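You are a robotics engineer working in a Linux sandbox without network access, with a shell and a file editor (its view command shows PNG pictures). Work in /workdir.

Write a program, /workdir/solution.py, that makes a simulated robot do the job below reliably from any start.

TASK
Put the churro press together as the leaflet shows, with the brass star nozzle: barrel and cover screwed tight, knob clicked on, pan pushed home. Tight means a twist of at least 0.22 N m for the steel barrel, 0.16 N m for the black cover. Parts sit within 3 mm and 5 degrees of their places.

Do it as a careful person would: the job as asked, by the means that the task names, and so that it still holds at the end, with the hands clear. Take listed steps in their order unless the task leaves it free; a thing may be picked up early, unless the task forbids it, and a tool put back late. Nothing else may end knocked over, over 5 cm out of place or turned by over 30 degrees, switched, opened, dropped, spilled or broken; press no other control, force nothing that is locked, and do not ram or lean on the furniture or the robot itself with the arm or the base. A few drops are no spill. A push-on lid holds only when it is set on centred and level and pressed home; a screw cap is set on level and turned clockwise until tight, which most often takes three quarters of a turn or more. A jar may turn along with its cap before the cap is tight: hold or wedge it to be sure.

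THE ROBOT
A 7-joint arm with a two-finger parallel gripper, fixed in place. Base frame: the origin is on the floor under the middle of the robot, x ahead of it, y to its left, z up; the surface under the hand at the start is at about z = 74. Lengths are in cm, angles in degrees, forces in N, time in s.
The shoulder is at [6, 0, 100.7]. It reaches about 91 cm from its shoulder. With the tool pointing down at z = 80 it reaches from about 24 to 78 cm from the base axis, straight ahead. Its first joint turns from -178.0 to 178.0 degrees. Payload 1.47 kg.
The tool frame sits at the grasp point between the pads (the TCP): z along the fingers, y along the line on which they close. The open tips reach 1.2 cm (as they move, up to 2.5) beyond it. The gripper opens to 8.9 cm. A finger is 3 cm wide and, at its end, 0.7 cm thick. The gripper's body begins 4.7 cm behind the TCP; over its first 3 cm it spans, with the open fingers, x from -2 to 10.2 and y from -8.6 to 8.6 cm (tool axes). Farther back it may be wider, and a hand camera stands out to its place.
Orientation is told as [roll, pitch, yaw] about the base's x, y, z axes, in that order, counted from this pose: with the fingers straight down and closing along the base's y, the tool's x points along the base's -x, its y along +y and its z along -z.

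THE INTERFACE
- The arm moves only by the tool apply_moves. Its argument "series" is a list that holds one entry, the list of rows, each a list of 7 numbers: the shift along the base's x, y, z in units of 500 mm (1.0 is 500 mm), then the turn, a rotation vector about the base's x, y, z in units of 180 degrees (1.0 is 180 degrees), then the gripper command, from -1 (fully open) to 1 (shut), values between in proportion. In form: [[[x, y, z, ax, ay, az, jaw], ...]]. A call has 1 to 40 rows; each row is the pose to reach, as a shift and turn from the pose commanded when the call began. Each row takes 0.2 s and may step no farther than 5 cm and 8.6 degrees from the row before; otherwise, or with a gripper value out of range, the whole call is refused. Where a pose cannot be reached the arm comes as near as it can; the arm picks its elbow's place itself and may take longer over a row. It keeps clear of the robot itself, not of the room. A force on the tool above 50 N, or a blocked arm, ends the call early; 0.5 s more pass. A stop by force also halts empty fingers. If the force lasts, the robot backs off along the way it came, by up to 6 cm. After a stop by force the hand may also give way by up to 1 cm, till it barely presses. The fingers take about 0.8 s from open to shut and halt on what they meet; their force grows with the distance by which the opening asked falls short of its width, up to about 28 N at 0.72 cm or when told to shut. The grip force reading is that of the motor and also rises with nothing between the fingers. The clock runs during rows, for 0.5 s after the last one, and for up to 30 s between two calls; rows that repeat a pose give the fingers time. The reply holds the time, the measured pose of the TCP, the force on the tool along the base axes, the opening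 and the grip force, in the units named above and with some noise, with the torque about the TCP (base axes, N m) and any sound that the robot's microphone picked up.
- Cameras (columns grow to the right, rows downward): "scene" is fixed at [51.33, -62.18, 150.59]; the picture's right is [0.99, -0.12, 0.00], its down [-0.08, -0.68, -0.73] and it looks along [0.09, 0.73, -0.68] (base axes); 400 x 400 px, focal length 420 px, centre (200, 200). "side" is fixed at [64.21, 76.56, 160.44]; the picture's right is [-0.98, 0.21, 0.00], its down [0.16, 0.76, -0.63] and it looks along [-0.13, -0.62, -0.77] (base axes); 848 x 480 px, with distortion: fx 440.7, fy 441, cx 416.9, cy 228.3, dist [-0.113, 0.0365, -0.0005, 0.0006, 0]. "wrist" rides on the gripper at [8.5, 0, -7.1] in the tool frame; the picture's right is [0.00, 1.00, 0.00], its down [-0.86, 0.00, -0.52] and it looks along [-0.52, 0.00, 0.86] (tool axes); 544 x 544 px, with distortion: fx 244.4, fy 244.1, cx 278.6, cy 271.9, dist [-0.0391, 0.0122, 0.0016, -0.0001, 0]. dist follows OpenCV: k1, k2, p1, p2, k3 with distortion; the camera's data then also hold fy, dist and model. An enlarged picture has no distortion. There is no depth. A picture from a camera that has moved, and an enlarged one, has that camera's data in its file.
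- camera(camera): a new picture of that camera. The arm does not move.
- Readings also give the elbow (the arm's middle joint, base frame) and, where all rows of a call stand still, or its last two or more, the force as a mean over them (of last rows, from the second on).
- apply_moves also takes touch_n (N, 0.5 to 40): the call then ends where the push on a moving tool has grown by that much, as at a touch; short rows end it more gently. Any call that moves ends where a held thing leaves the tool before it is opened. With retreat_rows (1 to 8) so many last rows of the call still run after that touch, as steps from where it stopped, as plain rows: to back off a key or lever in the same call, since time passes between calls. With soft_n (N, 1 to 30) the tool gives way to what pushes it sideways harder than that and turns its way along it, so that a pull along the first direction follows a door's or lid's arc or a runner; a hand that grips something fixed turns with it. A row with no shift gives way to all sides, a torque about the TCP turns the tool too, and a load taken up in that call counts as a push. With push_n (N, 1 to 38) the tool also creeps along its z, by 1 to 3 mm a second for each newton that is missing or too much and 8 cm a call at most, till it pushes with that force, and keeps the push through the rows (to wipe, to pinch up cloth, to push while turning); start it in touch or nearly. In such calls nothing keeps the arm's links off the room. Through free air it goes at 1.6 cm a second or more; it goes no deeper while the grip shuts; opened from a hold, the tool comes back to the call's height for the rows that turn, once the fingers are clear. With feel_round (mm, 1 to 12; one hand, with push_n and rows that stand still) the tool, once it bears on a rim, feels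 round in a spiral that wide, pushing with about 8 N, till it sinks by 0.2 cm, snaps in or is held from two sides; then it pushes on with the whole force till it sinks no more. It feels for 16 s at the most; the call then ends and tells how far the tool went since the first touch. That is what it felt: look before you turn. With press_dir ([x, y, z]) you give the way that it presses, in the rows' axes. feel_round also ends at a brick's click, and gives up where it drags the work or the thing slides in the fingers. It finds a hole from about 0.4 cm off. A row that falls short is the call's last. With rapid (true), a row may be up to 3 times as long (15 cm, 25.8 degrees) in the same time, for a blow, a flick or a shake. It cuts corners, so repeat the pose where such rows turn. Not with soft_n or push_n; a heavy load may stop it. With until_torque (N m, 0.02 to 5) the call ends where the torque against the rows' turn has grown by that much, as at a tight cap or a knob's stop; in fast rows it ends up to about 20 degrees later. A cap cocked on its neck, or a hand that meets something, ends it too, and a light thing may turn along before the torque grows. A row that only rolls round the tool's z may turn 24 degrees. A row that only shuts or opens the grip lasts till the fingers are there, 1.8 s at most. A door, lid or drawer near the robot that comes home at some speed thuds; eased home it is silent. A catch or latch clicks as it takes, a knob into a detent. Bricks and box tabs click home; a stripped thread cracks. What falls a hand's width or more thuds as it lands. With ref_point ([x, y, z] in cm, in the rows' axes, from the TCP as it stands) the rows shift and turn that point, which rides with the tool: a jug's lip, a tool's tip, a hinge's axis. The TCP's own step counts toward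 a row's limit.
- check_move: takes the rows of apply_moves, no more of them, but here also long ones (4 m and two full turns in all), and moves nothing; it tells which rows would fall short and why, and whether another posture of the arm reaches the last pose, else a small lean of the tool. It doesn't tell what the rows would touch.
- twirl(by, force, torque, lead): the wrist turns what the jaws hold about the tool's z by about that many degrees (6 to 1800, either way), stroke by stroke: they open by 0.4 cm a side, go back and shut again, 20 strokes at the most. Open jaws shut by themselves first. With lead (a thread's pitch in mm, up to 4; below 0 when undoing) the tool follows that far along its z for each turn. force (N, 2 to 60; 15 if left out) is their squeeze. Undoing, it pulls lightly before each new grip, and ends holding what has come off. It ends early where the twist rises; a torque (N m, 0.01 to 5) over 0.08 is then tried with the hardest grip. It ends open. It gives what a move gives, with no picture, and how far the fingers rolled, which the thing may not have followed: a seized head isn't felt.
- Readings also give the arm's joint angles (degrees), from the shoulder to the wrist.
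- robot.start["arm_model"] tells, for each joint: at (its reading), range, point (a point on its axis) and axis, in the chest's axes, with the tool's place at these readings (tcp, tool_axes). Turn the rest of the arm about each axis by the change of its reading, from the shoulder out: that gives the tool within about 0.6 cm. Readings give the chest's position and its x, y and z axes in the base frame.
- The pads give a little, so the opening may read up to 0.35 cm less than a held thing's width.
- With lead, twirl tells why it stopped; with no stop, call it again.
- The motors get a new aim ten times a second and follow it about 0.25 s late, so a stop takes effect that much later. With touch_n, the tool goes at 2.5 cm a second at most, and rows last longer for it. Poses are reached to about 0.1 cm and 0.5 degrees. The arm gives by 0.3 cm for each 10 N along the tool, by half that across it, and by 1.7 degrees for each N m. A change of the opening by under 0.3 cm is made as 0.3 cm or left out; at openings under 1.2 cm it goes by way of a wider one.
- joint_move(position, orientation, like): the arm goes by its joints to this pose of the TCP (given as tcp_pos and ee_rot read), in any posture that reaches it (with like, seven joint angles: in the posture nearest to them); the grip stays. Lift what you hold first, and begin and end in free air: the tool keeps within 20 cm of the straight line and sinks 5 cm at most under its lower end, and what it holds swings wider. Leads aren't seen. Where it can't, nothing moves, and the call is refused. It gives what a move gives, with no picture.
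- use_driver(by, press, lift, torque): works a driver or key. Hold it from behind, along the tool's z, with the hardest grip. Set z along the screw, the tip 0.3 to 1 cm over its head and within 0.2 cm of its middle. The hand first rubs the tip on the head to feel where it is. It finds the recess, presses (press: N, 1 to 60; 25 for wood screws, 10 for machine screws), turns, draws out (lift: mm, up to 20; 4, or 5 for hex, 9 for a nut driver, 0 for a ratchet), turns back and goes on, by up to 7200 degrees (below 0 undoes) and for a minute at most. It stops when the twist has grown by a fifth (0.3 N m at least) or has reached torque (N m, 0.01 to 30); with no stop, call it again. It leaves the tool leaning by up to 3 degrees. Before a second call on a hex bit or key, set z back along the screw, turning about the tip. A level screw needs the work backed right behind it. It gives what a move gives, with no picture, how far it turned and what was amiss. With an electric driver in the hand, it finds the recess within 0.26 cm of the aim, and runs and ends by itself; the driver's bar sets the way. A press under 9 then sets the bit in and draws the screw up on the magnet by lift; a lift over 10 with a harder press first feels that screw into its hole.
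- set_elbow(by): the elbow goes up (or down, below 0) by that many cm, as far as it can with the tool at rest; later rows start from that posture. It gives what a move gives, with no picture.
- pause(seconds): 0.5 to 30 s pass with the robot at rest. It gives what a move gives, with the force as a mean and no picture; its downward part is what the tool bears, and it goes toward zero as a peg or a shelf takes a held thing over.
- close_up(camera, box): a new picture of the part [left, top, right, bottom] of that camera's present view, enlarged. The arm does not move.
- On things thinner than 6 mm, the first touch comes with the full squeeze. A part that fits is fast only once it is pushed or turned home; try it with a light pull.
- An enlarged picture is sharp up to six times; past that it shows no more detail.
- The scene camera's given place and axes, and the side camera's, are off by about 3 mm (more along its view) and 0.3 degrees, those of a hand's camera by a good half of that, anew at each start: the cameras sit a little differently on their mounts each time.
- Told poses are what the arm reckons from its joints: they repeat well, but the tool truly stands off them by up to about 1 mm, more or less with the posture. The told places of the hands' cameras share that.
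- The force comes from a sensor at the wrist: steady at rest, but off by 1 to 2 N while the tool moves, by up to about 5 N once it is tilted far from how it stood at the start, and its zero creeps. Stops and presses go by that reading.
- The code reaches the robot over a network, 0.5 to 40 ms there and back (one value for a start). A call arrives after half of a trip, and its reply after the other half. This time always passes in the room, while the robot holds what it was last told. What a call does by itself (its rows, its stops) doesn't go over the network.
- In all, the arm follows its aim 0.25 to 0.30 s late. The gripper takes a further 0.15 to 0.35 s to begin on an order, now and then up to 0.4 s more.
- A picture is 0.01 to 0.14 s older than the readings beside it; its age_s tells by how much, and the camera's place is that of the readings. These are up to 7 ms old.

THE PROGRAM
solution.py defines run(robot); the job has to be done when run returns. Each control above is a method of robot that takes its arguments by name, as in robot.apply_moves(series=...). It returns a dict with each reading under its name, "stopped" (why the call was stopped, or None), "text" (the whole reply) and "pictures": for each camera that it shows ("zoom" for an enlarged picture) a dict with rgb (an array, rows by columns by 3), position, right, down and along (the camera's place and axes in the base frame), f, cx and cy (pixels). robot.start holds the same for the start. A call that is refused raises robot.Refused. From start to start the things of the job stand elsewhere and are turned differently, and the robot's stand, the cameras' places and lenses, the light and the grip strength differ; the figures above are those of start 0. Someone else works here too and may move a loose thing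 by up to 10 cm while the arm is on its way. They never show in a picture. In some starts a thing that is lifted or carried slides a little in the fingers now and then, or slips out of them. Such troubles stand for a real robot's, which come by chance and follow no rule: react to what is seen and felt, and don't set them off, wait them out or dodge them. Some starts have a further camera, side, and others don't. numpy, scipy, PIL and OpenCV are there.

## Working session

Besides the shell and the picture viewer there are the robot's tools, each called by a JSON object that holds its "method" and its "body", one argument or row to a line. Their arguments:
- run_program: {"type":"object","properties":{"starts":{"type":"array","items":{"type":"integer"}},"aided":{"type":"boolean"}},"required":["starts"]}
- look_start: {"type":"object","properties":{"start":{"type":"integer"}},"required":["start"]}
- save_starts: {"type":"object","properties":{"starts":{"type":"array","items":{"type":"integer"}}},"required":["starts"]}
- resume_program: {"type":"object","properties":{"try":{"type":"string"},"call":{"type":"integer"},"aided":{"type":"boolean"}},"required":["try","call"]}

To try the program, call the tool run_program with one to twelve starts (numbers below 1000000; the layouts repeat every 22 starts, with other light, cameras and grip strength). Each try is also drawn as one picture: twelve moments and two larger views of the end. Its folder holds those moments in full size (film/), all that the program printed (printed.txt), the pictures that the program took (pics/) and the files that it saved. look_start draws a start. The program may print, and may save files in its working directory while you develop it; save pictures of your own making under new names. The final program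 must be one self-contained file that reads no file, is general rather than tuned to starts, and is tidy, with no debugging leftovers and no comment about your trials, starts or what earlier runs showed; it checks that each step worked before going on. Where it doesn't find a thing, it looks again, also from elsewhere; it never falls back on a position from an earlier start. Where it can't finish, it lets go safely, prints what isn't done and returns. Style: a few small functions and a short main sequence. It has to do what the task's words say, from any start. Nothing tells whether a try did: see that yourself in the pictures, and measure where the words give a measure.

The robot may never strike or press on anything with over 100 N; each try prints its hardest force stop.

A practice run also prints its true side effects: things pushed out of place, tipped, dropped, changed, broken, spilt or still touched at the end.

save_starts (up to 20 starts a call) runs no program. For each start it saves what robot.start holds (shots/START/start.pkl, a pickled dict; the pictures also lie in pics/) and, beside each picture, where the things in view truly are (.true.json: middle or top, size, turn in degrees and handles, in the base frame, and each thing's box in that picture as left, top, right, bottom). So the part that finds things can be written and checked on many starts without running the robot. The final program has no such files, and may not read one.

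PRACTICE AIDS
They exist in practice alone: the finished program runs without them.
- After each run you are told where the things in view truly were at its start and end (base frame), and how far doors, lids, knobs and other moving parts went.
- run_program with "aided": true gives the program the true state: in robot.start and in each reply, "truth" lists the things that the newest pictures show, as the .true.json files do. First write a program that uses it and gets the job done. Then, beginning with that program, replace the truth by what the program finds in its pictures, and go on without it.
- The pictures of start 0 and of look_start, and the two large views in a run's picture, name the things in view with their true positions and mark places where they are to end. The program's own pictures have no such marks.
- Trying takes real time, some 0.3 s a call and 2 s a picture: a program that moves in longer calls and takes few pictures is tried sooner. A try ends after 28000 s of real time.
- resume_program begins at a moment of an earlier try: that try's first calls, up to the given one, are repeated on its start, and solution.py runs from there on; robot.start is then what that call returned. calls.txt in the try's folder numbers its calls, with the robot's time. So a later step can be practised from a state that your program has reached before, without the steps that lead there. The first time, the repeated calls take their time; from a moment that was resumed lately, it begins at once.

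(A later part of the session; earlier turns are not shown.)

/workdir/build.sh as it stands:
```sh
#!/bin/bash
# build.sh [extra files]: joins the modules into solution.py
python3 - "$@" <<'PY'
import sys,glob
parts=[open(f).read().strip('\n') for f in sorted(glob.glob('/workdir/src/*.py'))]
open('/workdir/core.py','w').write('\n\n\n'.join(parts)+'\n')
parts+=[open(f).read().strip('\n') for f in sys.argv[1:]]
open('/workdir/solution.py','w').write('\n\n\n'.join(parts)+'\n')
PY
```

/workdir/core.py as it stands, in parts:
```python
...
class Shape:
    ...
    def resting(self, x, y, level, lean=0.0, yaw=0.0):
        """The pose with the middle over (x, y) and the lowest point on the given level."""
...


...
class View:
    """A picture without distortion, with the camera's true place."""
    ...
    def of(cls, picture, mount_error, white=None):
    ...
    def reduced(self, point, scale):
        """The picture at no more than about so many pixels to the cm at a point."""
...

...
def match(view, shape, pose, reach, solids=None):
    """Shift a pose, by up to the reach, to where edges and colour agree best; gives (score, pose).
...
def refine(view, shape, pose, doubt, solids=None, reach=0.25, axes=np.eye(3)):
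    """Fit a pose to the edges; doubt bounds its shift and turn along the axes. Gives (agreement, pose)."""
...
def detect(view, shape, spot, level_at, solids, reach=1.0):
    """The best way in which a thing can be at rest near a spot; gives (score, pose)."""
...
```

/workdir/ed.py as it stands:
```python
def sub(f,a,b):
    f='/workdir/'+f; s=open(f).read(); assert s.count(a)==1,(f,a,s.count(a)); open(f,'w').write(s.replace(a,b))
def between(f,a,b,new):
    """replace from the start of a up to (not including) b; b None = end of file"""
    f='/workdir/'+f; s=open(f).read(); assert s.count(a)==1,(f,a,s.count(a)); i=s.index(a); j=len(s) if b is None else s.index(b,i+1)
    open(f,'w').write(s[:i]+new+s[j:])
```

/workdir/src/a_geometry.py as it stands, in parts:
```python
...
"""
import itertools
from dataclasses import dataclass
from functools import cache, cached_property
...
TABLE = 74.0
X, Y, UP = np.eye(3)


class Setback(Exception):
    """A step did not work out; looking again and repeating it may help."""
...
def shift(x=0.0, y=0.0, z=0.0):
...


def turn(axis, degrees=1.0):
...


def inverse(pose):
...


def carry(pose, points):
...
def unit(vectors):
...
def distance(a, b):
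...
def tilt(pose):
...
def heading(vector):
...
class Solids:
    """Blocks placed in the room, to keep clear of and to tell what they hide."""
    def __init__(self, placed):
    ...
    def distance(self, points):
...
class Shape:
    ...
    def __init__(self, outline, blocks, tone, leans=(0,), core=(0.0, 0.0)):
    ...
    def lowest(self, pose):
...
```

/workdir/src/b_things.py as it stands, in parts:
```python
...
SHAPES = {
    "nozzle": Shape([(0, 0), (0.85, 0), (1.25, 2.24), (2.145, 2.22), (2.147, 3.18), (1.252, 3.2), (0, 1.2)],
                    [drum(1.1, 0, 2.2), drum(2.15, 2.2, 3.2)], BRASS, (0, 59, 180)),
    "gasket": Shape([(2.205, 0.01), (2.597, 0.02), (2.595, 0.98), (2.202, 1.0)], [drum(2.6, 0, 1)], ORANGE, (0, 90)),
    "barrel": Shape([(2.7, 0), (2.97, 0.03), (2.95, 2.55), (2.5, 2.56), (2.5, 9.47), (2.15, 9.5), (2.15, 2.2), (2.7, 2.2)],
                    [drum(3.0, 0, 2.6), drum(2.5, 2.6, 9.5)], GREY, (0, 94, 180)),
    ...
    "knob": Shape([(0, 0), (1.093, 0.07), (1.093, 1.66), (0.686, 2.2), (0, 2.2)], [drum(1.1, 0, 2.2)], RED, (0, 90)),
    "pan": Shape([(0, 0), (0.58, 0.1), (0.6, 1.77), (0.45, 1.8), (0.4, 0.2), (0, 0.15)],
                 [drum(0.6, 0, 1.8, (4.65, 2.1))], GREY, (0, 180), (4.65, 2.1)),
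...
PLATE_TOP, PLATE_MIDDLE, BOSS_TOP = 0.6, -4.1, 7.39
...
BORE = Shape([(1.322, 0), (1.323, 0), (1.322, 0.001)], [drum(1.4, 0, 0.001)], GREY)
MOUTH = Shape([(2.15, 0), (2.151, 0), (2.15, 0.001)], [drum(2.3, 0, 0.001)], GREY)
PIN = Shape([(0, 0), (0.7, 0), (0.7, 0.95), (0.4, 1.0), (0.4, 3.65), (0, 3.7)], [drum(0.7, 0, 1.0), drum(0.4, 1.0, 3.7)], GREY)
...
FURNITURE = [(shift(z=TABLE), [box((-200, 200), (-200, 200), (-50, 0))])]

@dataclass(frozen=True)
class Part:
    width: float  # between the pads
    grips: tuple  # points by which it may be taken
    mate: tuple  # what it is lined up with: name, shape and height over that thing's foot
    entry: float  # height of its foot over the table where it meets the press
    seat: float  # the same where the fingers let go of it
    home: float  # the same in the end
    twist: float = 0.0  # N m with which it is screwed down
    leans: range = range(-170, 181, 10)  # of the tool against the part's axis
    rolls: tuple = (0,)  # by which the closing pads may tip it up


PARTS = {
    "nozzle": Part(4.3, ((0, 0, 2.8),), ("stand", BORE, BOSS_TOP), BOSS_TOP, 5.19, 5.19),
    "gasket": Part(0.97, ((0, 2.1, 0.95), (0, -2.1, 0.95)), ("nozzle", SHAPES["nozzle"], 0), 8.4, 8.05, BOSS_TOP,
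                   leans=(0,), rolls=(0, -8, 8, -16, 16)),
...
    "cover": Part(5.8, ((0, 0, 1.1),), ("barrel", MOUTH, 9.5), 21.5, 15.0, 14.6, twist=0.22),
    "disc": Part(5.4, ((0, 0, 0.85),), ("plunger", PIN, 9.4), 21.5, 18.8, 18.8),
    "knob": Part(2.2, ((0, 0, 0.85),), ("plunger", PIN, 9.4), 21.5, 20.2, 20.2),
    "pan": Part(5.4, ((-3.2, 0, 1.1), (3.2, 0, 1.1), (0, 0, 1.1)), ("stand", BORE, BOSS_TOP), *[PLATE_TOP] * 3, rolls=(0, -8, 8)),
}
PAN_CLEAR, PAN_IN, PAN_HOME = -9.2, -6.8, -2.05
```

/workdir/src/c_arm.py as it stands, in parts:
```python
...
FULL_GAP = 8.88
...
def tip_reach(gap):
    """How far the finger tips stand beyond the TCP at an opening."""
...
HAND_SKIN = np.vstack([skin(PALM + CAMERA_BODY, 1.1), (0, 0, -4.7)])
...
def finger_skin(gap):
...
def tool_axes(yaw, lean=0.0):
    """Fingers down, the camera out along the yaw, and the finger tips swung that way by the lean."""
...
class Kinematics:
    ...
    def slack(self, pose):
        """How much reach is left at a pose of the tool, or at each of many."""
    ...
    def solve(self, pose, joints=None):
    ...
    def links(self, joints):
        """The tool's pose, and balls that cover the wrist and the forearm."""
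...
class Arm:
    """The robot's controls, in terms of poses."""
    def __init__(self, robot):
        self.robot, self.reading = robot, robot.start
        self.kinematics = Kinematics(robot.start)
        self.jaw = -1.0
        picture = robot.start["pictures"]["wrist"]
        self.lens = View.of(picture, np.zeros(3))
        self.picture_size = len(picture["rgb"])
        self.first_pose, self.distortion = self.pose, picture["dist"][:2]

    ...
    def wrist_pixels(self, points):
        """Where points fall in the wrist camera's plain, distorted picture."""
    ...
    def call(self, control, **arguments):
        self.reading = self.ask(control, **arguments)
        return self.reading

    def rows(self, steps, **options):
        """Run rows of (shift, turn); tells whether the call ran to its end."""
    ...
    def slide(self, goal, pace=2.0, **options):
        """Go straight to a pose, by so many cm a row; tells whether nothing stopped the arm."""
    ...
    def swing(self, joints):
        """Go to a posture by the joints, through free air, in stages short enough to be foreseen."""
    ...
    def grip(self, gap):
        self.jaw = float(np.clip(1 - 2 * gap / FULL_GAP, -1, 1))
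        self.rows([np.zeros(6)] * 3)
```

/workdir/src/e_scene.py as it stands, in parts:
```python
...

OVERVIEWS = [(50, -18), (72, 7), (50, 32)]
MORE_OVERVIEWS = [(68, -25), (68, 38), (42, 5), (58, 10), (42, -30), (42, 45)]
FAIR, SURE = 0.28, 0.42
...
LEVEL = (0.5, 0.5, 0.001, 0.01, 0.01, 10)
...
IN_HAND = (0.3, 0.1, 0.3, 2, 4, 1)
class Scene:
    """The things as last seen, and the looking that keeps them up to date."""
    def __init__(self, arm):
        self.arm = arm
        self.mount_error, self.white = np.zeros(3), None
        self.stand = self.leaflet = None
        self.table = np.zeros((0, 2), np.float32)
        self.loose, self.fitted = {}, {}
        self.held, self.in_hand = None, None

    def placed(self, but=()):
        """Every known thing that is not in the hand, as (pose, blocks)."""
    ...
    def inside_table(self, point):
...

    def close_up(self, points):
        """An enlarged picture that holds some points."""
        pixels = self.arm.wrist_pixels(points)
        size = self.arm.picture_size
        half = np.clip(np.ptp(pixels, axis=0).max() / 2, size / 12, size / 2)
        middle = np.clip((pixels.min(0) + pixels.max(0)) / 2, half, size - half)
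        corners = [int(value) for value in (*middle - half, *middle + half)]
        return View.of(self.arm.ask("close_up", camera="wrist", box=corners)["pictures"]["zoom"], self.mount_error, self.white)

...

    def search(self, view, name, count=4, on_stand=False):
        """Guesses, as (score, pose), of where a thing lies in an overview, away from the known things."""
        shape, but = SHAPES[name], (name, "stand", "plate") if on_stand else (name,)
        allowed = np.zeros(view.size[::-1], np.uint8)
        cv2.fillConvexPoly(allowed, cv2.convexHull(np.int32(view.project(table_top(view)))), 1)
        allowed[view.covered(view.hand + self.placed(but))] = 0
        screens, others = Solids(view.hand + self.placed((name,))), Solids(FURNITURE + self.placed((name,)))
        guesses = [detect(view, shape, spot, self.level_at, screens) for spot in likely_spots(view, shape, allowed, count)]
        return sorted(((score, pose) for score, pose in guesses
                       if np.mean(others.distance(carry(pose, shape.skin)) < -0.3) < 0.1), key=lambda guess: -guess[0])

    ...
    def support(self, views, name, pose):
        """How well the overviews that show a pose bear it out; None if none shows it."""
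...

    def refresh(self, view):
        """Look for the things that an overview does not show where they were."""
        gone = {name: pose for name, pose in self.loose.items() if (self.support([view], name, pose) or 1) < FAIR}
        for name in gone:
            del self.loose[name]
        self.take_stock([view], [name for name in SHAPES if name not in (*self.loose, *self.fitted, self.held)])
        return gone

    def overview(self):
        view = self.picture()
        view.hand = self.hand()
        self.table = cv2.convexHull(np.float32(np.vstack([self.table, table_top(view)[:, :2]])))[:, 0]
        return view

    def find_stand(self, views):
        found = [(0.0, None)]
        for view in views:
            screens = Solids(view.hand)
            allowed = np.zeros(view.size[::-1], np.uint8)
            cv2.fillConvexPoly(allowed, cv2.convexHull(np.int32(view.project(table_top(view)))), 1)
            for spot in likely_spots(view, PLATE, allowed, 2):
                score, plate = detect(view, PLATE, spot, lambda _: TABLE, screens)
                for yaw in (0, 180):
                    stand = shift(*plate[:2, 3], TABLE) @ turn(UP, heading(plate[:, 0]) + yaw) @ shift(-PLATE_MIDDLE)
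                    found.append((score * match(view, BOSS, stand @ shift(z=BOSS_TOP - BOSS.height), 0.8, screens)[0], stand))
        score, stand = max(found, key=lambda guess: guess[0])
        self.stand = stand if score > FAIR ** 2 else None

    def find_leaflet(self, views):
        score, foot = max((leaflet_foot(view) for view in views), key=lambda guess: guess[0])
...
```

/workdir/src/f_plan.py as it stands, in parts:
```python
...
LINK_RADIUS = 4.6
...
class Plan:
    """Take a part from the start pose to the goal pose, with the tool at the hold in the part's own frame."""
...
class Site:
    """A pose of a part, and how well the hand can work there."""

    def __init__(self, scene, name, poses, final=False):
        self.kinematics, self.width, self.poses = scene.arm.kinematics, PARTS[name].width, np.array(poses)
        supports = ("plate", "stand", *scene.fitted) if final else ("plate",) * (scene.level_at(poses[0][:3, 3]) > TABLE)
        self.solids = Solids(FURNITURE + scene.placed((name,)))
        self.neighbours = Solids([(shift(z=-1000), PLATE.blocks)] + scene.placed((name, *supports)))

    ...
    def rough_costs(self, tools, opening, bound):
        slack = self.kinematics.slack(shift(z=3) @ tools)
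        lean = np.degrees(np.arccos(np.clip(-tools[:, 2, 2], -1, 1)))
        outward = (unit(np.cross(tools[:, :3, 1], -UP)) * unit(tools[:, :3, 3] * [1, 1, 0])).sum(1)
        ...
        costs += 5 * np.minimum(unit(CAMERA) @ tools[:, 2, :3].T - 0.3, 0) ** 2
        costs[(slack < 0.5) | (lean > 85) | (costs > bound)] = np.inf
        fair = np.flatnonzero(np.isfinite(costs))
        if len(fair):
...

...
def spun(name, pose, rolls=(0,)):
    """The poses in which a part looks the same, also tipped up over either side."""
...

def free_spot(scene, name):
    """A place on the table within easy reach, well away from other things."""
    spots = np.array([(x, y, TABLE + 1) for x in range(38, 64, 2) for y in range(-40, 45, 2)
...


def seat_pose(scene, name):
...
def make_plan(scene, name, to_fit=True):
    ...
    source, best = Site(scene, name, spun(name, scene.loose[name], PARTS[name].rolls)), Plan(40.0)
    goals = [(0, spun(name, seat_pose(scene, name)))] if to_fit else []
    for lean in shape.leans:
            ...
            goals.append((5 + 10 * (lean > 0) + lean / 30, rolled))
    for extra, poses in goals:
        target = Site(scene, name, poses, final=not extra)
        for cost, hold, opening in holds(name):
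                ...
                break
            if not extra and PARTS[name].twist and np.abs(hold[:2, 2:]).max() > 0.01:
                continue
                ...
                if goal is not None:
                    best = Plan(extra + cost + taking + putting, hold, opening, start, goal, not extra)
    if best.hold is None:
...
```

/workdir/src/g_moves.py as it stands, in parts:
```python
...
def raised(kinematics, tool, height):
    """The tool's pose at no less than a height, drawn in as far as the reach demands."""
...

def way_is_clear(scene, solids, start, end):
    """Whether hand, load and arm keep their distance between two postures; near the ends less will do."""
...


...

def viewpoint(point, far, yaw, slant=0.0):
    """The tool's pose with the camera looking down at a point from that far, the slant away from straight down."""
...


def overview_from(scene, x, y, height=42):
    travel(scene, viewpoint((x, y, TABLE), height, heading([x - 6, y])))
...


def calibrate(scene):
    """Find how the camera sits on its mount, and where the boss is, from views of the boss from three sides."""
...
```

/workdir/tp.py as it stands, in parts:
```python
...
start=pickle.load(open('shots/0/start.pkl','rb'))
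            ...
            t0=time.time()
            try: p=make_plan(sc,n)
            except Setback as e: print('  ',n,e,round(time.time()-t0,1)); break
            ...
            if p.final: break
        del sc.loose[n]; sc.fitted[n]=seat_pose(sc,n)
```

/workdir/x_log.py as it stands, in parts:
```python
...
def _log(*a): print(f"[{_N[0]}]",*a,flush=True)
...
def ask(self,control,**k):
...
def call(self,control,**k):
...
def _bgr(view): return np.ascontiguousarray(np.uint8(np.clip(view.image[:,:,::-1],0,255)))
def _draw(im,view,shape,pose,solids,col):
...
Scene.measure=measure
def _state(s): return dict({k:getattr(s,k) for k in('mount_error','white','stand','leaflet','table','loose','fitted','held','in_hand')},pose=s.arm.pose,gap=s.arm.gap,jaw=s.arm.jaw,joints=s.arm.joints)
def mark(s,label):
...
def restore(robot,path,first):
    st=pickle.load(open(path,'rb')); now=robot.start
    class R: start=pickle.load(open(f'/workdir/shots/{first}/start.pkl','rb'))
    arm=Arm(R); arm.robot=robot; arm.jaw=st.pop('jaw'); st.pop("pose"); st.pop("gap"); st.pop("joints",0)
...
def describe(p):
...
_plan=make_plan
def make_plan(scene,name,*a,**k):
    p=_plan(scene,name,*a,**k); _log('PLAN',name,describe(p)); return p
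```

```bash
cd /workdir && python3 - <<'E'
from ed import *
sub('src/a_geometry.py','import itertools\n','import copy\nimport itertools\n')
sub('src/a_geometry.py','X, Y, UP = np.eye(3)\n','X, Y, UP = np.eye(3)\nSTILL = np.zeros(6)\n')
# things
sub('src/b_things.py','(0.45, 1.8), (0.4, 0.2), (0, 0.15)','(0.45, 1.8), (0.3, 0.2), (0, 0.15)')
between('src/b_things.py','\n\n\n@dataclass',None,'''

@dataclass(frozen=True)
class Part:
    width: float  # between the pads
    grips: tuple  # points by which it may be taken
    mate: tuple  # what it is lined up with: name, shape and height over that thing's foot
    entry: float  # height of its foot over the table where it meets the press
    seat: float  # the same once it is set on
    home: float  # the same once it is pressed or screwed down
    twist: float = 0.0  # N m with which it is screwed down
    leans: range = range(-170, 181, 10)  # of the tool against the part's axis
    rolls: tuple = (0,)  # by which the closing pads may tip it up


PARTS = {
    "nozzle": Part(4.3, ((0, 0, 2.8),), ("stand", BORE, BOSS_TOP), BOSS_TOP, 5.19, 5.19),
    "gasket": Part(0.97, ((0, 2.1, 0.95), (0, -2.1, 0.95)), ("nozzle", SHAPES["nozzle"], 0), 8.4, 8.05, BOSS_TOP,
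                   leans=(0,), rolls=(0, -8, 8, -16, 16)),
    "barrel": Part(5.0, ((0, 0, 7.3), (0, 0, 6.3)), ("gasket", SHAPES["gasket"], 0), 8.4, 6.9, 6.35, twist=0.3),
    "plunger": Part(1.4, ((0, 0, 9.4), (0, 0, 5.0)), ("barrel", MOUTH, 9.5), 15.85, 8.4, 8.4),
    "cover": Part(5.8, ((0, 0, 1.1),), ("barrel", MOUTH, 9.5), 21.5, 15.35, 14.75, twist=0.22),
    "disc": Part(5.4, ((0, 0, 0.85),), ("plunger", PIN, 9.4), 21.5, 18.9, 18.9),
    "knob": Part(2.2, ((0, 0, 0.85),), ("plunger", PIN, 9.4), 21.5, 20.45, 20.35),
    "pan": Part(5.4, ((-3.2, 0, 1.1), (3.2, 0, 1.1), (0, 0, 1.1)), (), *[PLATE_TOP] * 3, rolls=(0, -8, 8)),
}
PAN_HOME, PAN_RUN = -2.0, 7.2
THREAD_PITCH = 0.2
''')
# arm
sub('src/c_arm.py','        self.jaw = -1.0\n','        self.jaw, self.clicked = -1.0, False\n')
sub('src/c_arm.py','''        self.reading = self.ask(control, **arguments)
''','''        self.reading = self.ask(control, **arguments)
        self.clicked |= any(sound in self.reading["text"] for sound in ("snap", "click"))
''')
sub('src/c_arm.py','''        self.rows([np.zeros(6)] * 3)
''','''        self.rows([STILL] * 3)

    def push_down(self, force, rows, **options):
        self.rows([STILL] * rows, push_n=force, press_dir=[0, 0, -1], **options)
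''')
# scene
sub('src/e_scene.py','''        self.mount_error, self.white = np.zeros(3), None
''','''        self.mount_error, self.white, self.view = np.zeros(3), None, None
''')
sub('src/e_scene.py','''        self.held, self.in_hand = None, None
''','''        self.held = self.in_hand = self.plan = None
        self.shunned = []
''')
between('src/e_scene.py','    def close_up','    def search','''    def close_up(self, points, margin):
        """An enlarged picture that holds some points."""
        pixels = self.arm.wrist_pixels(np.vstack([points + margin * way for way in (X, -X, Y, -Y)]))
        size = self.arm.picture_size
        half = np.clip(np.ptp(pixels, axis=0).max() / 2, size / 12, size / 2)
        middle = np.clip((pixels.min(0) + pixels.max(0)) / 2, half, size - half)
        picture = self.arm.ask("close_up", camera="wrist", box=[int(value) for value in (*middle - half, *middle + half)])
        self.view = View.of(picture["pictures"]["zoom"], self.mount_error, self.white)
        return self.view

    def measure(self, name, shape, pose, doubt, reach=1.0, axes=np.eye(3)):
        """Fit a shape that is within the reach of a pose to a close-up; gives (agreement, pose)."""
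        view, screens = self.close_up(carry(pose, shape.skin), reach), self.screens((name,))
        coarse = view.reduced(carry(pose, shape.middle), 40 / shape.span ** 0.5)
        pose = match(coarse, shape, pose, reach, screens)[1]
        pose = refine(coarse, shape, pose, doubt, screens, 0.3, axes)[1]
        return refine(view, shape, pose, doubt, screens, 0.1, axes)

    def inspect(self, name, pose):
        """Tell from a close-up how a thing lies near a pose; gives (score, pose)."""
        shape, screens = SHAPES[name], self.screens((name,))
        middle = carry(pose, shape.middle)
        view = self.close_up(carry(pose, shape.skin), 2.5).reduced(middle, 30 / shape.span ** 0.5)
        if shape.lowest(pose) > TABLE + 2:
            return match(view, shape, pose, 1.0, screens)
        return detect(view, shape, middle, self.level_at, screens)

''')
between('src/e_scene.py','    def refresh','    def overview','''    def refresh(self, view):
        """Look for the things that are missing, or that an overview does not show where they were."""
        doubted = {name: pose for name, pose in self.loose.items() if (self.support([view], name, pose) or 1) < FAIR}
        self.loose = {name: pose for name, pose in self.loose.items() if name not in doubted}
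        self.take_stock([view], [name for name in SHAPES if name not in (*self.loose, *self.fitted)])
        self.loose = doubted | self.loose

''')
# planner
between('src/f_plan.py','    def __init__(self, scene, name, poses, final=False):','        supports =','''    def __init__(self, scene, name, poses, final=False):
        part, self.kinematics, self.shunned = PARTS[name], scene.arm.kinematics, scene.shunned
        self.width, self.poses, self.lift = part.width, np.array(poses), part.entry - part.seat + 0.3 if final else 3
''')
sub('src/f_plan.py','slack = self.kinematics.slack(shift(z=3) @ tools)','slack = self.kinematics.slack(shift(z=self.lift) @ tools)')
sub('src/f_plan.py','''        costs[(slack < 0.5) |''','''        for tool in self.shunned:
            costs += 1.5 * (np.abs(tools - tool) < [0.4, 0.4, 0.4, 2]).all((1, 2))
        costs[(slack < 0.4) |''')
between('src/f_plan.py','def free_spot','def make_plan','''def free_spot(scene, name, near):
    """A place on the table within easy reach, well away from other things."""
    spots = np.array([(x, y, TABLE + 1) for x in range(38, 64, 2) for y in range(-40, 45, 2)
                      if 42 < np.hypot(x, y) < 64 and scene.inside_table((x, y)) > 5 + SHAPES[name].span])
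    if not len(spots):
        raise Setback("no free spot on the table")
    room = np.minimum(Solids(scene.placed((name,))).distance(spots), 8 + SHAPES[name].span)
    way = np.linalg.norm(spots - near[:3, 3], axis=1) + np.linalg.norm(spots - scene.stand[:3, 3], axis=1)
    return spots[np.argmax(room - 0.04 * way), :2]


def on_press(scene, name, height):
    return scene.stand @ shift(PAN_HOME if name == "pan" else 0, 0, height)


''')
sub('src/f_plan.py','free_spot(scene, name)\n','free_spot(scene, name, scene.loose[name])\n')
sub('src/f_plan.py','spun(name, seat_pose(scene, name))','spun(name, on_press(scene, name, PARTS[name].seat))')
open('/workdir/src/f_plan.py','a').write('''

def hemmed_in(scene, name):
    """Whether the press, as it will stand when a part's turn comes, leaves no good way to take that part."""
    earlier, later = list(itertools.takewhile(lambda other: other != name, PARTS)), copy.copy(scene)
    if name not in scene.loose or distance(scene.loose[name], scene.stand) > 18:
        return False
    later.fitted = {other: on_press(scene, other, PARTS[other].home) for other in earlier}
    later.loose = {other: pose for other, pose in scene.loose.items() if other not in earlier}
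    try:
        return make_plan(later, name, to_fit=False).cost > make_plan(scene, name, to_fit=False).cost + 3
    except Setback:
        return True
''')
# moves
between('src/g_moves.py','def way_is_clear','def viewpoint','''def way_is_clear(scene, start, end, solids, least):
    """Whether hand, load and arm keep their distance between two postures; near the ends less will do."""
    arm, rooms, places = scene.arm, [], []
    points = np.vstack([HAND_SKIN, finger_skin(round(arm.gap, 1))] +
                       ([carry(scene.in_hand, SHAPES[scene.held].skin)] if scene.held else []))
    for joints in np.linspace(start, end, 3 + int(np.abs(end - start).max() / 3)):
        tool, balls = arm.kinematics.links(joints)
        rooms.append(min(solids.room(carry(tool, points)), solids.room(balls, 10) - LINK_RADIUS))
        places.append(tool[:3, 3])
    needs = [0.7 * rooms[i] - 0.1 + 0.15 * np.linalg.norm(np.array(places) - places[i], axis=1) for i in (0, -1)]
    return (rooms >= np.clip(np.minimum(*needs), least, 2.5)).all()


def travel(scene, tool):
    """Swing to a pose, over the top of whatever is or may have been put in between."""
    arm, kinematics = scene.arm, scene.arm.kinematics
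    tallest = max([4] + [SHAPES[name].height for name in PARTS if name not in (*scene.fitted, scene.held)])
    near = Solids(FURNITURE + scene.placed()), -2
    far = Solids([(shift(z=tallest) @ pose, blocks) for pose, blocks in FURNITURE] + scene.placed()), 0.5
    for height in (TABLE, *range(85, 125, 3)):
        poses = [raised(kinematics, arm.pose, height), raised(kinematics, tool, height), tool]
        way = [arm.joints if distance(poses[0], arm.pose) < 0.01 else kinematics.solve(poses[0], arm.joints)]
        way = [arm.joints, *way, kinematics.solve(poses[1]), kinematics.solve(tool)]
        if any(joints is None for joints in way):
            continue
        legs = zip(way, way[1:], (near, far if distance(*poses[:2]) > 10 else near, near))
        legs = [(start, end, *room) for start, end, room in legs if np.abs(end - start).max() > 0.1]
        if all(way_is_clear(scene, *leg) for leg in legs):
            for leg in legs:
                arm.swing(leg[1])
            return
    raise Setback("no clear way for the arm")


''')
between('src/g_moves.py','def overview_from','def calibrate','''def each_view(scene, tools):
    """Go to each of some poses of the tool in turn, leaving out those that the arm cannot get to."""
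    for tool in tools:
        try:
            if np.hypot(*tool[:2, 3]) > 30:
                travel(scene, tool)
                yield tool
        except Setback as trouble:
            print(f"One view is left out: {trouble}.")


def overviews(scene, places):
    tools = [viewpoint((x, y, TABLE), 42, heading([x - 6, y])) for x, y in places]
    return (scene.overview() for _ in each_view(scene, tools))


def sides(scene, point, far):
    return each_view(scene, [viewpoint(point, far, heading(point) + aside, 22) for aside in (0, 70, -70)])


def survey(scene):
    """Find the stand, the leaflet and the loose things."""
    views = list(overviews(scene, OVERVIEWS))
    more = overviews(scene, MORE_OVERVIEWS)
    while not scene.find_stand(views):
        views.append(next(more, None))
        if views[-1] is None:
            raise Setback("the stand is nowhere to be seen")
    scene.find_leaflet(views)
    scene.take_stock(views, SHAPES)
    while len(scene.loose) < len(SHAPES) and (view := next(more, None)):
        scene.refresh(view)


def confirm(scene, name):
    """Look at a part and its neighbours from close by; tells whether it lies where it is thought to."""
    for _ in itertools.islice(sides(scene, carry(scene.loose[name], SHAPES[name].middle), 33), 2):
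        scene.refresh(scene.overview())
        score, pose = scene.inspect(name, scene.loose[name])
        if score > SURE:
            scene.loose[name] = pose
            return True
    del scene.loose[name]
    return False


def locate(scene, name):
    """Make sure where and how a part lies; search the table and the press for it if need be."""
    last = scene.loose.get(name, scene.arm.pose)
    if name in scene.loose and confirm(scene, name):
        return
    for view in overviews(scene, sorted(OVERVIEWS + MORE_OVERVIEWS, key=lambda xy: np.hypot(*(xy - last[:2, 3])))):
        guesses = [pose for _, pose in scene.search(view, name, on_stand=True)[:3]]
        guesses = [scene.inspect(name, pose) for pose in (*guesses, on_press(scene, name, PARTS[name].seat))]
        score, pose = max(guesses, key=lambda guess: guess[0])
        if score > FAIR:
            scene.loose[name] = pose
            if confirm(scene, name):
                return
    raise Setback(f"the {name} is nowhere to be seen")


''')
sub('src/e_scene.py','''        self.stand = stand if score > FAIR ** 2 else None
''','''        self.stand = stand if score > FAIR ** 2 else None
        return self.stand is not None
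''')
sub('src/e_scene.py','OVERVIEWS = [(50, -18), (72, 7), (50, 32)]','OVERVIEWS = [(50, 32), (72, 7), (50, -18)]')
E
cat > src/h_hands.py <<'E'
# ---------------------------------------------------------------- taking and putting

def back_off(arm, by=4.0):
    goal = arm.pose @ shift(z=-by)
    if not arm.slide(goal):
        arm.slide(goal)


def held_pose(scene):
    return scene.arm.pose @ scene.in_hand


def bring(scene, pose, **options):
    """Take the held part straight to a pose; tells whether nothing stopped it."""
    free = scene.arm.slide(pose @ inverse(scene.in_hand), **options)
    if "left the tool" in scene.arm.reading["text"]:
        raise Setback(f"the {scene.held} has slipped out")
    return free


def lift(scene):
    """Draw the held part off the table, or out of the press."""
    pose, part = held_pose(scene), PARTS[scene.held]
    x, y, z = carry(inverse(scene.stand), pose[:3, 3])
    if scene.held == "pan" and x > PAN_HOME - PAN_RUN and abs(y) < 2:
        pose = shift(*(PAN_HOME - PAN_RUN - 2 - x) * scene.stand[:3, 0], ) @ shift(z=0.2) @ pose
        bring(scene, pose, pace=0.5, touch_n=10)
    bring(scene, shift(z=max(part.entry + 1 - z, 1) if np.hypot(x, y) < 2 else 3) @ pose, pace=1)


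def take(scene, name, plan):
    """Look once more from close by, grip the part and lift it."""
    arm, part, shape = scene.arm, PARTS[name], SHAPES[name]
    scene.plan = plan
    arm.grip(plan.opening)
    depth = min(tip_reach(part.width) - carry(inverse(plan.hold), shape.skin)[:, 2].min(), 5)
    travel(scene, plan.start @ plan.hold @ shift(z=-depth - 2.5))
    agreement, pose = scene.measure(name, shape, scene.loose[name], LEVEL)
    if agreement < SURE:
        raise Setback(f"the {name} is not where it was")
    tool = pose @ inverse(scene.loose[name]) @ plan.start @ plan.hold
    scene.loose[name] = pose
    if not all(arm.slide(tool @ shift(z=-back), touch_n=5) for back in (depth + 0.7, 0.5, 0)):
        back_off(arm)
        raise Setback(f"the fingers met something at the {name}")
    arm.grip(0)
    if abs(arm.gap - part.width) > 0.5:
        arm.grip(plan.opening)
        back_off(arm)
        raise Setback(f"the fingers missed the {name}")
    del scene.loose[name]
    scene.held, scene.in_hand = name, shift(*carry(inverse(arm.pose), tool[:3, 3]) * [1, 0, 1]) @ inverse(plan.hold)
    lift(scene)


def check_hold(scene):
    """See how the held part sits in the fingers."""
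    name, tool = scene.held, scene.arm.pose
    agreement, pose = scene.measure(name, SHAPES[name], tool @ scene.in_hand, IN_HAND, 0.5, tool[:3, :3])
    if agreement < SURE or abs(scene.arm.gap - PARTS[name].width) > 0.5:
        raise Setback(f"the {name} has slipped")
    scene.in_hand = inverse(tool) @ pose


def let_go(scene):
    opening = max(scene.plan.opening, min(scene.arm.gap + 0.8, FULL_GAP))
    depth = tip_reach(opening) - carry(scene.in_hand, SHAPES[scene.held].skin)[:, 2].min()
    scene.arm.grip(opening)
    scene.held = None
    back_off(scene.arm, min(depth, 5) + 2)


def set_down(scene, goal, look=True):
    """Lower the held part until it bears on the table, and leave it there."""
    name = scene.held
    travel(scene, shift(z=3) @ goal @ inverse(scene.in_hand))
    if look:
        check_hold(scene)
    if bring(scene, shift(z=0.8) @ goal, pace=0.5, touch_n=4):
        bring(scene, shift(z=-1) @ goal, pace=0.15, touch_n=3)
    let_go(scene)
    scene.loose[name] = goal


def free_hand(scene):
    """After a setback: put down what is still held, the way up that it lay before."""
    arm, plan = scene.arm, scene.plan
    arm.call("pause", seconds=2)
    if plan:
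        scene.shunned += [plan.start @ plan.hold, plan.goal @ plan.hold]
    if scene.held and arm.gap > 0.3:
        lift(scene)
        spot, before = free_spot(scene, scene.held, arm.pose), plan.start[:3, 3]
        way_up = turn(UP, heading(spot) - heading(before)) @ shift(*-before) @ plan.start
        set_down(scene, shift(*spot, TABLE - SHAPES[scene.held].lowest(way_up)) @ way_up, look=False)
    scene.held = scene.plan = None
E
cat > src/i_steps.py <<'E'
# ---------------------------------------------------------------- fitting

def line_up(scene, goal):
    """Hold the part just over its place, going by pictures of both from the same posture; gives the place."""
    part, (mate, shape, height) = PARTS[scene.held], PARTS[scene.held].mate
    over = shift(z=part.entry - part.seat + 2) @ goal @ inverse(scene.in_hand)
    travel(scene, raised(scene.arm.kinematics, shift(*-4 * unit(np.cross(over[:3, 1], -UP))) @ over, over[2, 3]))
    check_hold(scene)
    agreement, seen = scene.measure(mate, shape, {"stand": scene.stand, **scene.fitted}[mate] @ shift(z=height), LEVEL, 0.5)
    if agreement < SURE:
        raise Setback(f"the {mate} is not clear to see")
    goal = shift(*seen[:2, 3] - goal[:2, 3]) @ goal
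    for above in (1.0, 0.4, 0.3):
        bring(scene, shift(z=part.entry - part.seat + above) @ goal, pace=1.5, touch_n=6)
    return goal


def set_on(scene, goal):
    """Lower the held part onto the press, feeling round where it is caught."""
    name = scene.held
    for _ in range(3):
        bring(scene, shift(z=-0.6) @ line_up(scene, goal), pace=0.2, touch_n=4)
        for allowed in (-1 if PARTS[name].twist else 0.12, 0.25):
            if held_pose(scene)[2, 3] > goal[2, 3] + allowed:
                scene.arm.push_down(6, 3, feel_round=3)
        if held_pose(scene)[2, 3] < goal[2, 3] + 0.25 and scene.arm.gap > 0.3:
            return
        lift(scene)
    raise Setback(f"the {name} does not go on")


def screw_down(scene):
    """Turn the held part until it is tight; undo it if it binds on the way."""
    arm, name, part = scene.arm, scene.held, PARTS[scene.held]
    for _ in range(3):
        if "rose to the torque" in arm.call("twirl", by=720, torque=part.twist, lead=10 * THREAD_PITCH)["text"]:
            if held_pose(scene)[2, 3] < TABLE + (part.seat + part.home) / 2:
                return
            break
    arm.call("twirl", by=-1440, lead=-10 * THREAD_PITCH)
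    arm.grip(0)
    raise Setback(f"the {name} does not take the thread")


def press(scene, name, gap, axes, is_home):
    """Push a part down with the finger tips, harder and harder until it is home."""
    arm = scene.arm
    tool = shift(*on_press(scene, name, PARTS[name].home + SHAPES[name].height)[:3, 3]) @ axes @ shift(z=-tip_reach(gap))
    arm.slide(shift(z=2.5) @ tool)
    arm.grip(gap)
    arm.slide(tool, pace=0.15, touch_n=3)
    for force in (10, 20, 30, 38):
        arm.push_down(force, 10)
        if home := is_home(arm.pose[2, 3] - tool[2, 3]):
            break
    back_off(arm, 3)
    arm.grip(6)
    if not home:
        raise Setback(f"the {name} does not go home")


def slide_in(scene, goal):
    """Run the held pan between the rails up to the stop, and set it down there."""
    ahead = scene.stand[:3, 0]
    travel(scene, shift(*3 * UP - (PAN_RUN + 3) * ahead) @ goal @ inverse(scene.in_hand))
    check_hold(scene)
    bring(scene, shift(*0.3 * UP - PAN_RUN * ahead) @ goal, touch_n=5)
    bring(scene, shift(*0.3 * UP - 0.5 * ahead) @ goal, pace=0.3, touch_n=12)
    bring(scene, shift(z=-0.8) @ held_pose(scene), pace=0.1, touch_n=2)
    for force in (5, 12):
        if not bring(scene, shift(*1.5 * ahead) @ held_pose(scene), pace=0.1, touch_n=force) and distance(held_pose(scene), goal) < 0.35:
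            return
    raise Setback("the pan does not go home")


def check_place(scene, name):
    """See that a part sits in its place, from other sides too if it is not plain."""
    home = on_press(scene, name, PARTS[name].home)
    for _ in itertools.chain([None], sides(scene, carry(home, SHAPES[name].middle), 25)):
        agreement, seen = scene.measure(name, SHAPES[name], home, LEVEL, 0.5)
        if agreement > SURE and distance(seen, home) < 0.3:
            return
    del scene.fitted[name]
    raise Setback(f"the {name} is not in its place")


def fit(scene, plan):
    """Put the held part in its place and make it fast."""
    arm, name = scene.arm, scene.held
    arm.clicked = False
    (slide_in if name == "pan" else set_on)(scene, plan.goal)
    if PARTS[name].twist:
        screw_down(scene)
    scene.loose[name] = held_pose(scene)
    let_go(scene)
    if name == "gasket":
        press(scene, name, 4.0, tool_axes(heading(np.cross(arm.pose[:3, 1], -UP))), lambda left: left < 0.15)
    if name == "knob":
        press(scene, name, 0.0, shift(*-arm.pose[:3, 3]) @ arm.pose, lambda left: arm.clicked)
    del scene.loose[name]
    scene.fitted[name] = on_press(scene, name, PARTS[name].home)
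    check_place(scene, name)


# ---------------------------------------------------------------- the job

def move(scene, name, to_fit):
    """Take a part once: to its place if that can be done, else to a better spot on the table."""
    locate(scene, name)
    plan = make_plan(scene, name, to_fit)
    take(scene, name, plan)
    if plan.final:
        fit(scene, plan)
    else:
        set_down(scene, plan.goal)


def attempt(scene, step, *arguments):
    """Run a step; tells whether it worked, and leaves the hand free if not."""
    try:
        step(scene, *arguments)
        return True
    except Setback as trouble:
        print(f"Setback: {trouble}.")
        free_hand(scene)
        return False


def assemble(scene):
    if not any(attempt(scene, survey) and attempt(scene, calibrate) for _ in range(3)):
        return
    for name in list(PARTS)[1:]:
        if hemmed_in(scene, name):
            attempt(scene, move, name, False)
    for name in PARTS:
        if not any(attempt(scene, move, name, True) and name in scene.fitted for _ in range(8)):
            return


def run(robot):
    scene = Scene(Arm(robot))
    try:
        assemble(scene)
        next(overviews(scene, OVERVIEWS), None)
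    except Setback as trouble:
        print(f"Stopped: {trouble}.")
    left = [name for name in PARTS if name not in scene.fitted]
    print(f"Not done: {', '.join(left)}." if left else "The churro press is put together.")
E
python3 - <<'E'
import sys; sys.path.insert(0,'/workdir')
from ed import *
sub('src/h_hands.py','shift(*(PAN_HOME - PAN_RUN - 2 - x) * scene.stand[:3, 0], ) @ shift(z=0.2) @ pose','shift(*(PAN_HOME - PAN_RUN - 2 - x) * scene.stand[:3, 0] + 0.2 * UP) @ pose')
sub('x_log.py',"'loose','fitted','held','in_hand')","'loose','fitted','held','in_hand','shunned')")
open('/workdir/x_log.py','a').write('''
_inspect=Scene.inspect
def inspect(self,name,pose):
    a,p=_inspect(self,name,pose); shape=SHAPES[name]
    _log('  inspect',name,f"{a:.2f}",'mid',carry(p,shape.middle),f"tilt {tilt(p):.0f}",'moved',carry(p,shape.middle)-carry(pose,shape.middle),f"was {tilt(pose):.0f}")
    im=_bgr(self.view); _draw(im,self.view,shape,p,self.screens((name,)),(0,255,0)); cv2.imwrite(f"i{_N[0]:03d}_{name}.jpg",im); v=self.view
    pickle.dump(dict(image=np.uint8(v.image),camera=v.camera,focal=v.focal,centre=v.centre,white=v.white,name=name,guess=pose,fit=p,state=_state(self)),open(f"i{_N[0]:03d}.pkl",'wb'))
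    return a,p
Scene.inspect=inspect
_stock=Scene.take_stock
def take_stock(self,views,names):
    _stock(self,views,names)
    if names: _log('STOCK',{n:(*map(float,carry(self.loose[n],SHAPES[n].middle)[:2].round(1)),round(tilt(self.loose[n])),round(float(self.support(views,n,self.loose[n]) or 0),2)) if n in self.loose else None for n in names})
Scene.take_stock=take_stock
_over=Scene.overview
def overview(self):
    v=_over(self)
    pickle.dump(dict(image=np.uint8(v.image),camera=v.camera,focal=v.focal,centre=v.centre,white=v.white,name='',state=_state(self)),open(f"o{_N[0]:03d}.pkl",'wb'))
    return v
Scene.overview=overview
def _wrap(fn):
    f=globals()[fn]
    def g(scene,*a,**k):
        if fn in('move','fit'): mark(scene,f"{fn} {a[0] if fn=='move' else scene.held} cpu {time.process_time():.0f}")
        r=f(scene,*a,**k)
        if fn=='calibrate': _log('CAL',scene.mount_error,scene.stand[:3,3],round(heading(scene.stand[:,0]),2),'leaflet',None if scene.leaflet is None else scene.leaflet[:2,3])
        if fn in('set_on','screw_down','slide_in'): _log(' ',fn,'foot',carry(inverse(scene.stand),held_pose(scene)[:3,3]))
        return r
    globals()[fn]=g
for _f in('move','fit','calibrate','set_on','screw_down','slide_in'): _wrap(_f)
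_lines=[]
import builtins
def print(*a,**k):
    s=' '.join(map(str,a))
    with open('log.txt','a') as f: f.write((s if s.startswith('[') else f'[{_N[0]}] !! {s}')+'\\n')
    if not s.startswith('['): builtins.print(f'[{_N[0]}]',s,flush=True)
''')
E
./build.sh x_log.py; sed -i 's/seat_pose(sc,n)/on_press(sc,n,PARTS[n].home)/' tp.py; python3 -c "import solution"; time python3 tp.py 2>&1 | grep -v "final True" | head -70; python3 tp.py | grep pan
```

```text
layout 1 [71. 15.] [ 25.977 -50.239] [116.263  80.036]
   barrel cost 21.1 final False pick[lean 26 cam 72] put[lean 26 cam 0] goal [47.3 36.  77.2] tilt 94 tcp [-0.69  0.    5.9 ] open 6.6 2.2
   barrel cost 11.0 final False pick[lean 24 cam 0] put[lean 70 cam 30] goal [50. 34. 74.] tilt 0 tcp [-0.74  0.    6.57] open 6.6 1.1
   disc no way to take the disc 2.8
   pan cost 5.8 final False pick[lean 0 cam 3] put[lean 0 cam -0] goal [62. -6. 74.] tilt 0 tcp [-3.2  -0.    2.38] open 7.0 3.3
layout 4 [66. 20.] [ 20.414 -44.736] [110.993  85.739]
   barrel cost 21.8 final False pick[lean 36 cam -8] put[lean 36 cam 45] goal [44.6 36.6 77.2] tilt 94 tcp [-1.03  0.    5.44] open 6.6 1.6
   barrel cost 11.5 final False pick[lean 24 cam 45] put[lean 70 cam 45] goal [44. 38. 74.] tilt 0 tcp [-0.74  0.    6.57] open 6.6 1.3
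layout 6 [66.  5.] [ 20.723 -59.547] [110.493  69.664]
   barrel cost 19.4 final False pick[lean 16 cam 62] put[lean 16 cam 15] goal [53.4 24.8 77.2] tilt 94 tcp [-0.74  0.    7.03] open 6.6 0.8
   barrel cost 11.3 final False pick[lean 24 cam 15] put[lean 70 cam 30] goal [54. 26. 74.] tilt 0 tcp [-0.74  0.    6.57] open 6.6 1.1
layout 8 [71. 15.] [ 25.716 -49.989] [115.969  80.031]
   barrel cost 14.9 final False pick[lean 37 cam 150] put[lean 60 cam -30] goal [42. 36. 74.] tilt 0 tcp [-1.41  0.    7.54] open 6.6 4.3
   pan cost 5.8 final False pick[lean 0 cam 10] put[lean 0 cam -0] goal [62. -6. 74.] tilt 0 tcp [-3.2  -0.    2.38] open 7.0 2.5
layout 9 [66. 20.] [ 20.282 -44.887] [110.538  85.63 ]
   nozzle cost 12.9 final False pick[lean 22 cam 19] put[lean 40 cam -75] goal [42. 14. 74.] tilt 0 tcp [-1.69  0.    3.26] open 5.9 3.9
   barrel cost 10.9 final False pick[lean 54 cam 8] put[lean 40 cam -45] goal [48. 40. 74.] tilt 0 tcp [ 0.51 -0.    7.91] open 6.6 1.4
layout 13 [66. 10.] [ 21.296 -54.528] [110.797  75.001]
   barrel cost 11.3 final False pick[lean 34 cam -169] put[lean 60 cam 45] goal [40. 44. 74.] tilt 0 tcp [-0.69  0.    7.7 ] open 6.6 1.9
   pan cost 5.8 final False pick[lean 0 cam 3] put[lean 0 cam -0] goal [62. -6. 74.] tilt 0 tcp [-3.2  -0.    2.38] open 7.0 2.6
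   pan cost 5.3 final True pick[lean 20 cam -0] put[lean 20 cam 180] goal [69.  15.  74.6] tilt 0 tcp [ 3.81 -0.    2.77] open 7.0 1.6
   pan cost 5.0 final True pick[lean 20 cam 59] put[lean 20 cam 180] goal [64.  20.  74.6] tilt 0 tcp [ 3.81 -0.    2.77] open 7.0 1.6
   pan cost 7.1 final True pick[lean 30 cam -166] put[lean 30 cam 180] goal [64.   5.  74.6] tilt 0 tcp [3.1  0.   2.92] open 7.0 1.3
   pan cost 5.8 final False pick[lean 0 cam 10] put[lean 0 cam -0] goal [62. -6. 74.] tilt 0 tcp [-3.2  -0.    2.38] open 7.0 2.3
   pan cost 5.3 final True pick[lean 20 cam -0] put[lean 20 cam 180] goal [69.  15.  74.6] tilt 0 tcp [ 3.81 -0.    2.77] open 7.0 1.8
   pan cost 4.8 final True pick[lean 20 cam 34] put[lean 20 cam 180] goal [64.  20.  74.6] tilt 0 tcp [ 3.81 -0.    2.77] open 7.0 2.8
   pan cost 5.9 final True pick[lean 20 cam -74] put[lean 20 cam 180] goal [64.  10.  74.6] tilt 0 tcp [ 3.81 -0.    2.77] open 7.0 2.5
real	0m57.037s
user	1m4.690s
sys	0m0.256s
```

```bash
cd /workdir && python3 - <<'E'
from ed import *
between('src/f_plan.py','def make_plan','    for extra, poses in goals:','''def make_plan(scene, name, detour):
    """The best next move of a part: to its place, or at the cost of a detour to where and how it is easier to take.

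    With no cost for a detour, the part is only to be moved aside.
    """
    shape, spot = SHAPES[name], free_spot(scene, name, scene.loose[name])
    source, best = Site(scene, name, spun(name, scene.loose[name], PARTS[name].rolls)), Plan(detour + 35)
    goals = [(0, spun(name, on_press(scene, name, PARTS[name].seat)), True)] if detour else []
    for lean in shape.leans:
        ways = [shape.resting(*spot, TABLE, lean, yaw) for yaw in range(0, 360, 15)]
        if not 0 < lean < 180 or tilt(scene.loose[name]) > 20:
            rolled = [way @ turn(UP, roll) for way in ways for roll in (0, 180)] if lean % 180 else ways
            goals.append((detour + 10 * (lean > 0) + lean / 30, rolled, False))
''')
sub('src/f_plan.py','for extra, poses in goals:','for extra, poses, final in goals:')
sub('src/f_plan.py','Site(scene, name, poses, final=not extra)','Site(scene, name, poses, final)')
sub('src/f_plan.py','if not extra and PARTS','if final and PARTS')
sub('src/f_plan.py','goal, not extra)','goal, final)')
sub('src/f_plan.py','make_plan(later, name, to_fit=False).cost > make_plan(scene, name, to_fit=False).cost + 3','make_plan(later, name, 0).cost > make_plan(scene, name, 0).cost + 3')
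sub('src/i_steps.py','def move(scene, name, to_fit):','def move(scene, name, detour):')
sub('src/i_steps.py','make_plan(scene, name, to_fit)','make_plan(scene, name, detour)')
between('src/i_steps.py','    for name in list(PARTS)[1:]:','\n\ndef run','''    for name in PARTS:
        for other in PARTS:
            if other != name and hemmed_in(scene, other):
                attempt(scene, move, other, 0)
        if not any(attempt(scene, move, name, 6 + 3 * count) and name in scene.fitted for count in range(9)):
            return
''')
sub('tp.py','make_plan(sc,n)','make_plan(sc,n,6+3*k)')
sub('x_log.py',"p=_plan(scene,name,*a,**k); _log('PLAN',name,describe(p)); return p","p=_plan(scene,name,*a,**k)\n    if a[0]: _log('PLAN',name,describe(p))\n    return p")
E
./build.sh x_log.py
```

```text
(no output)
```

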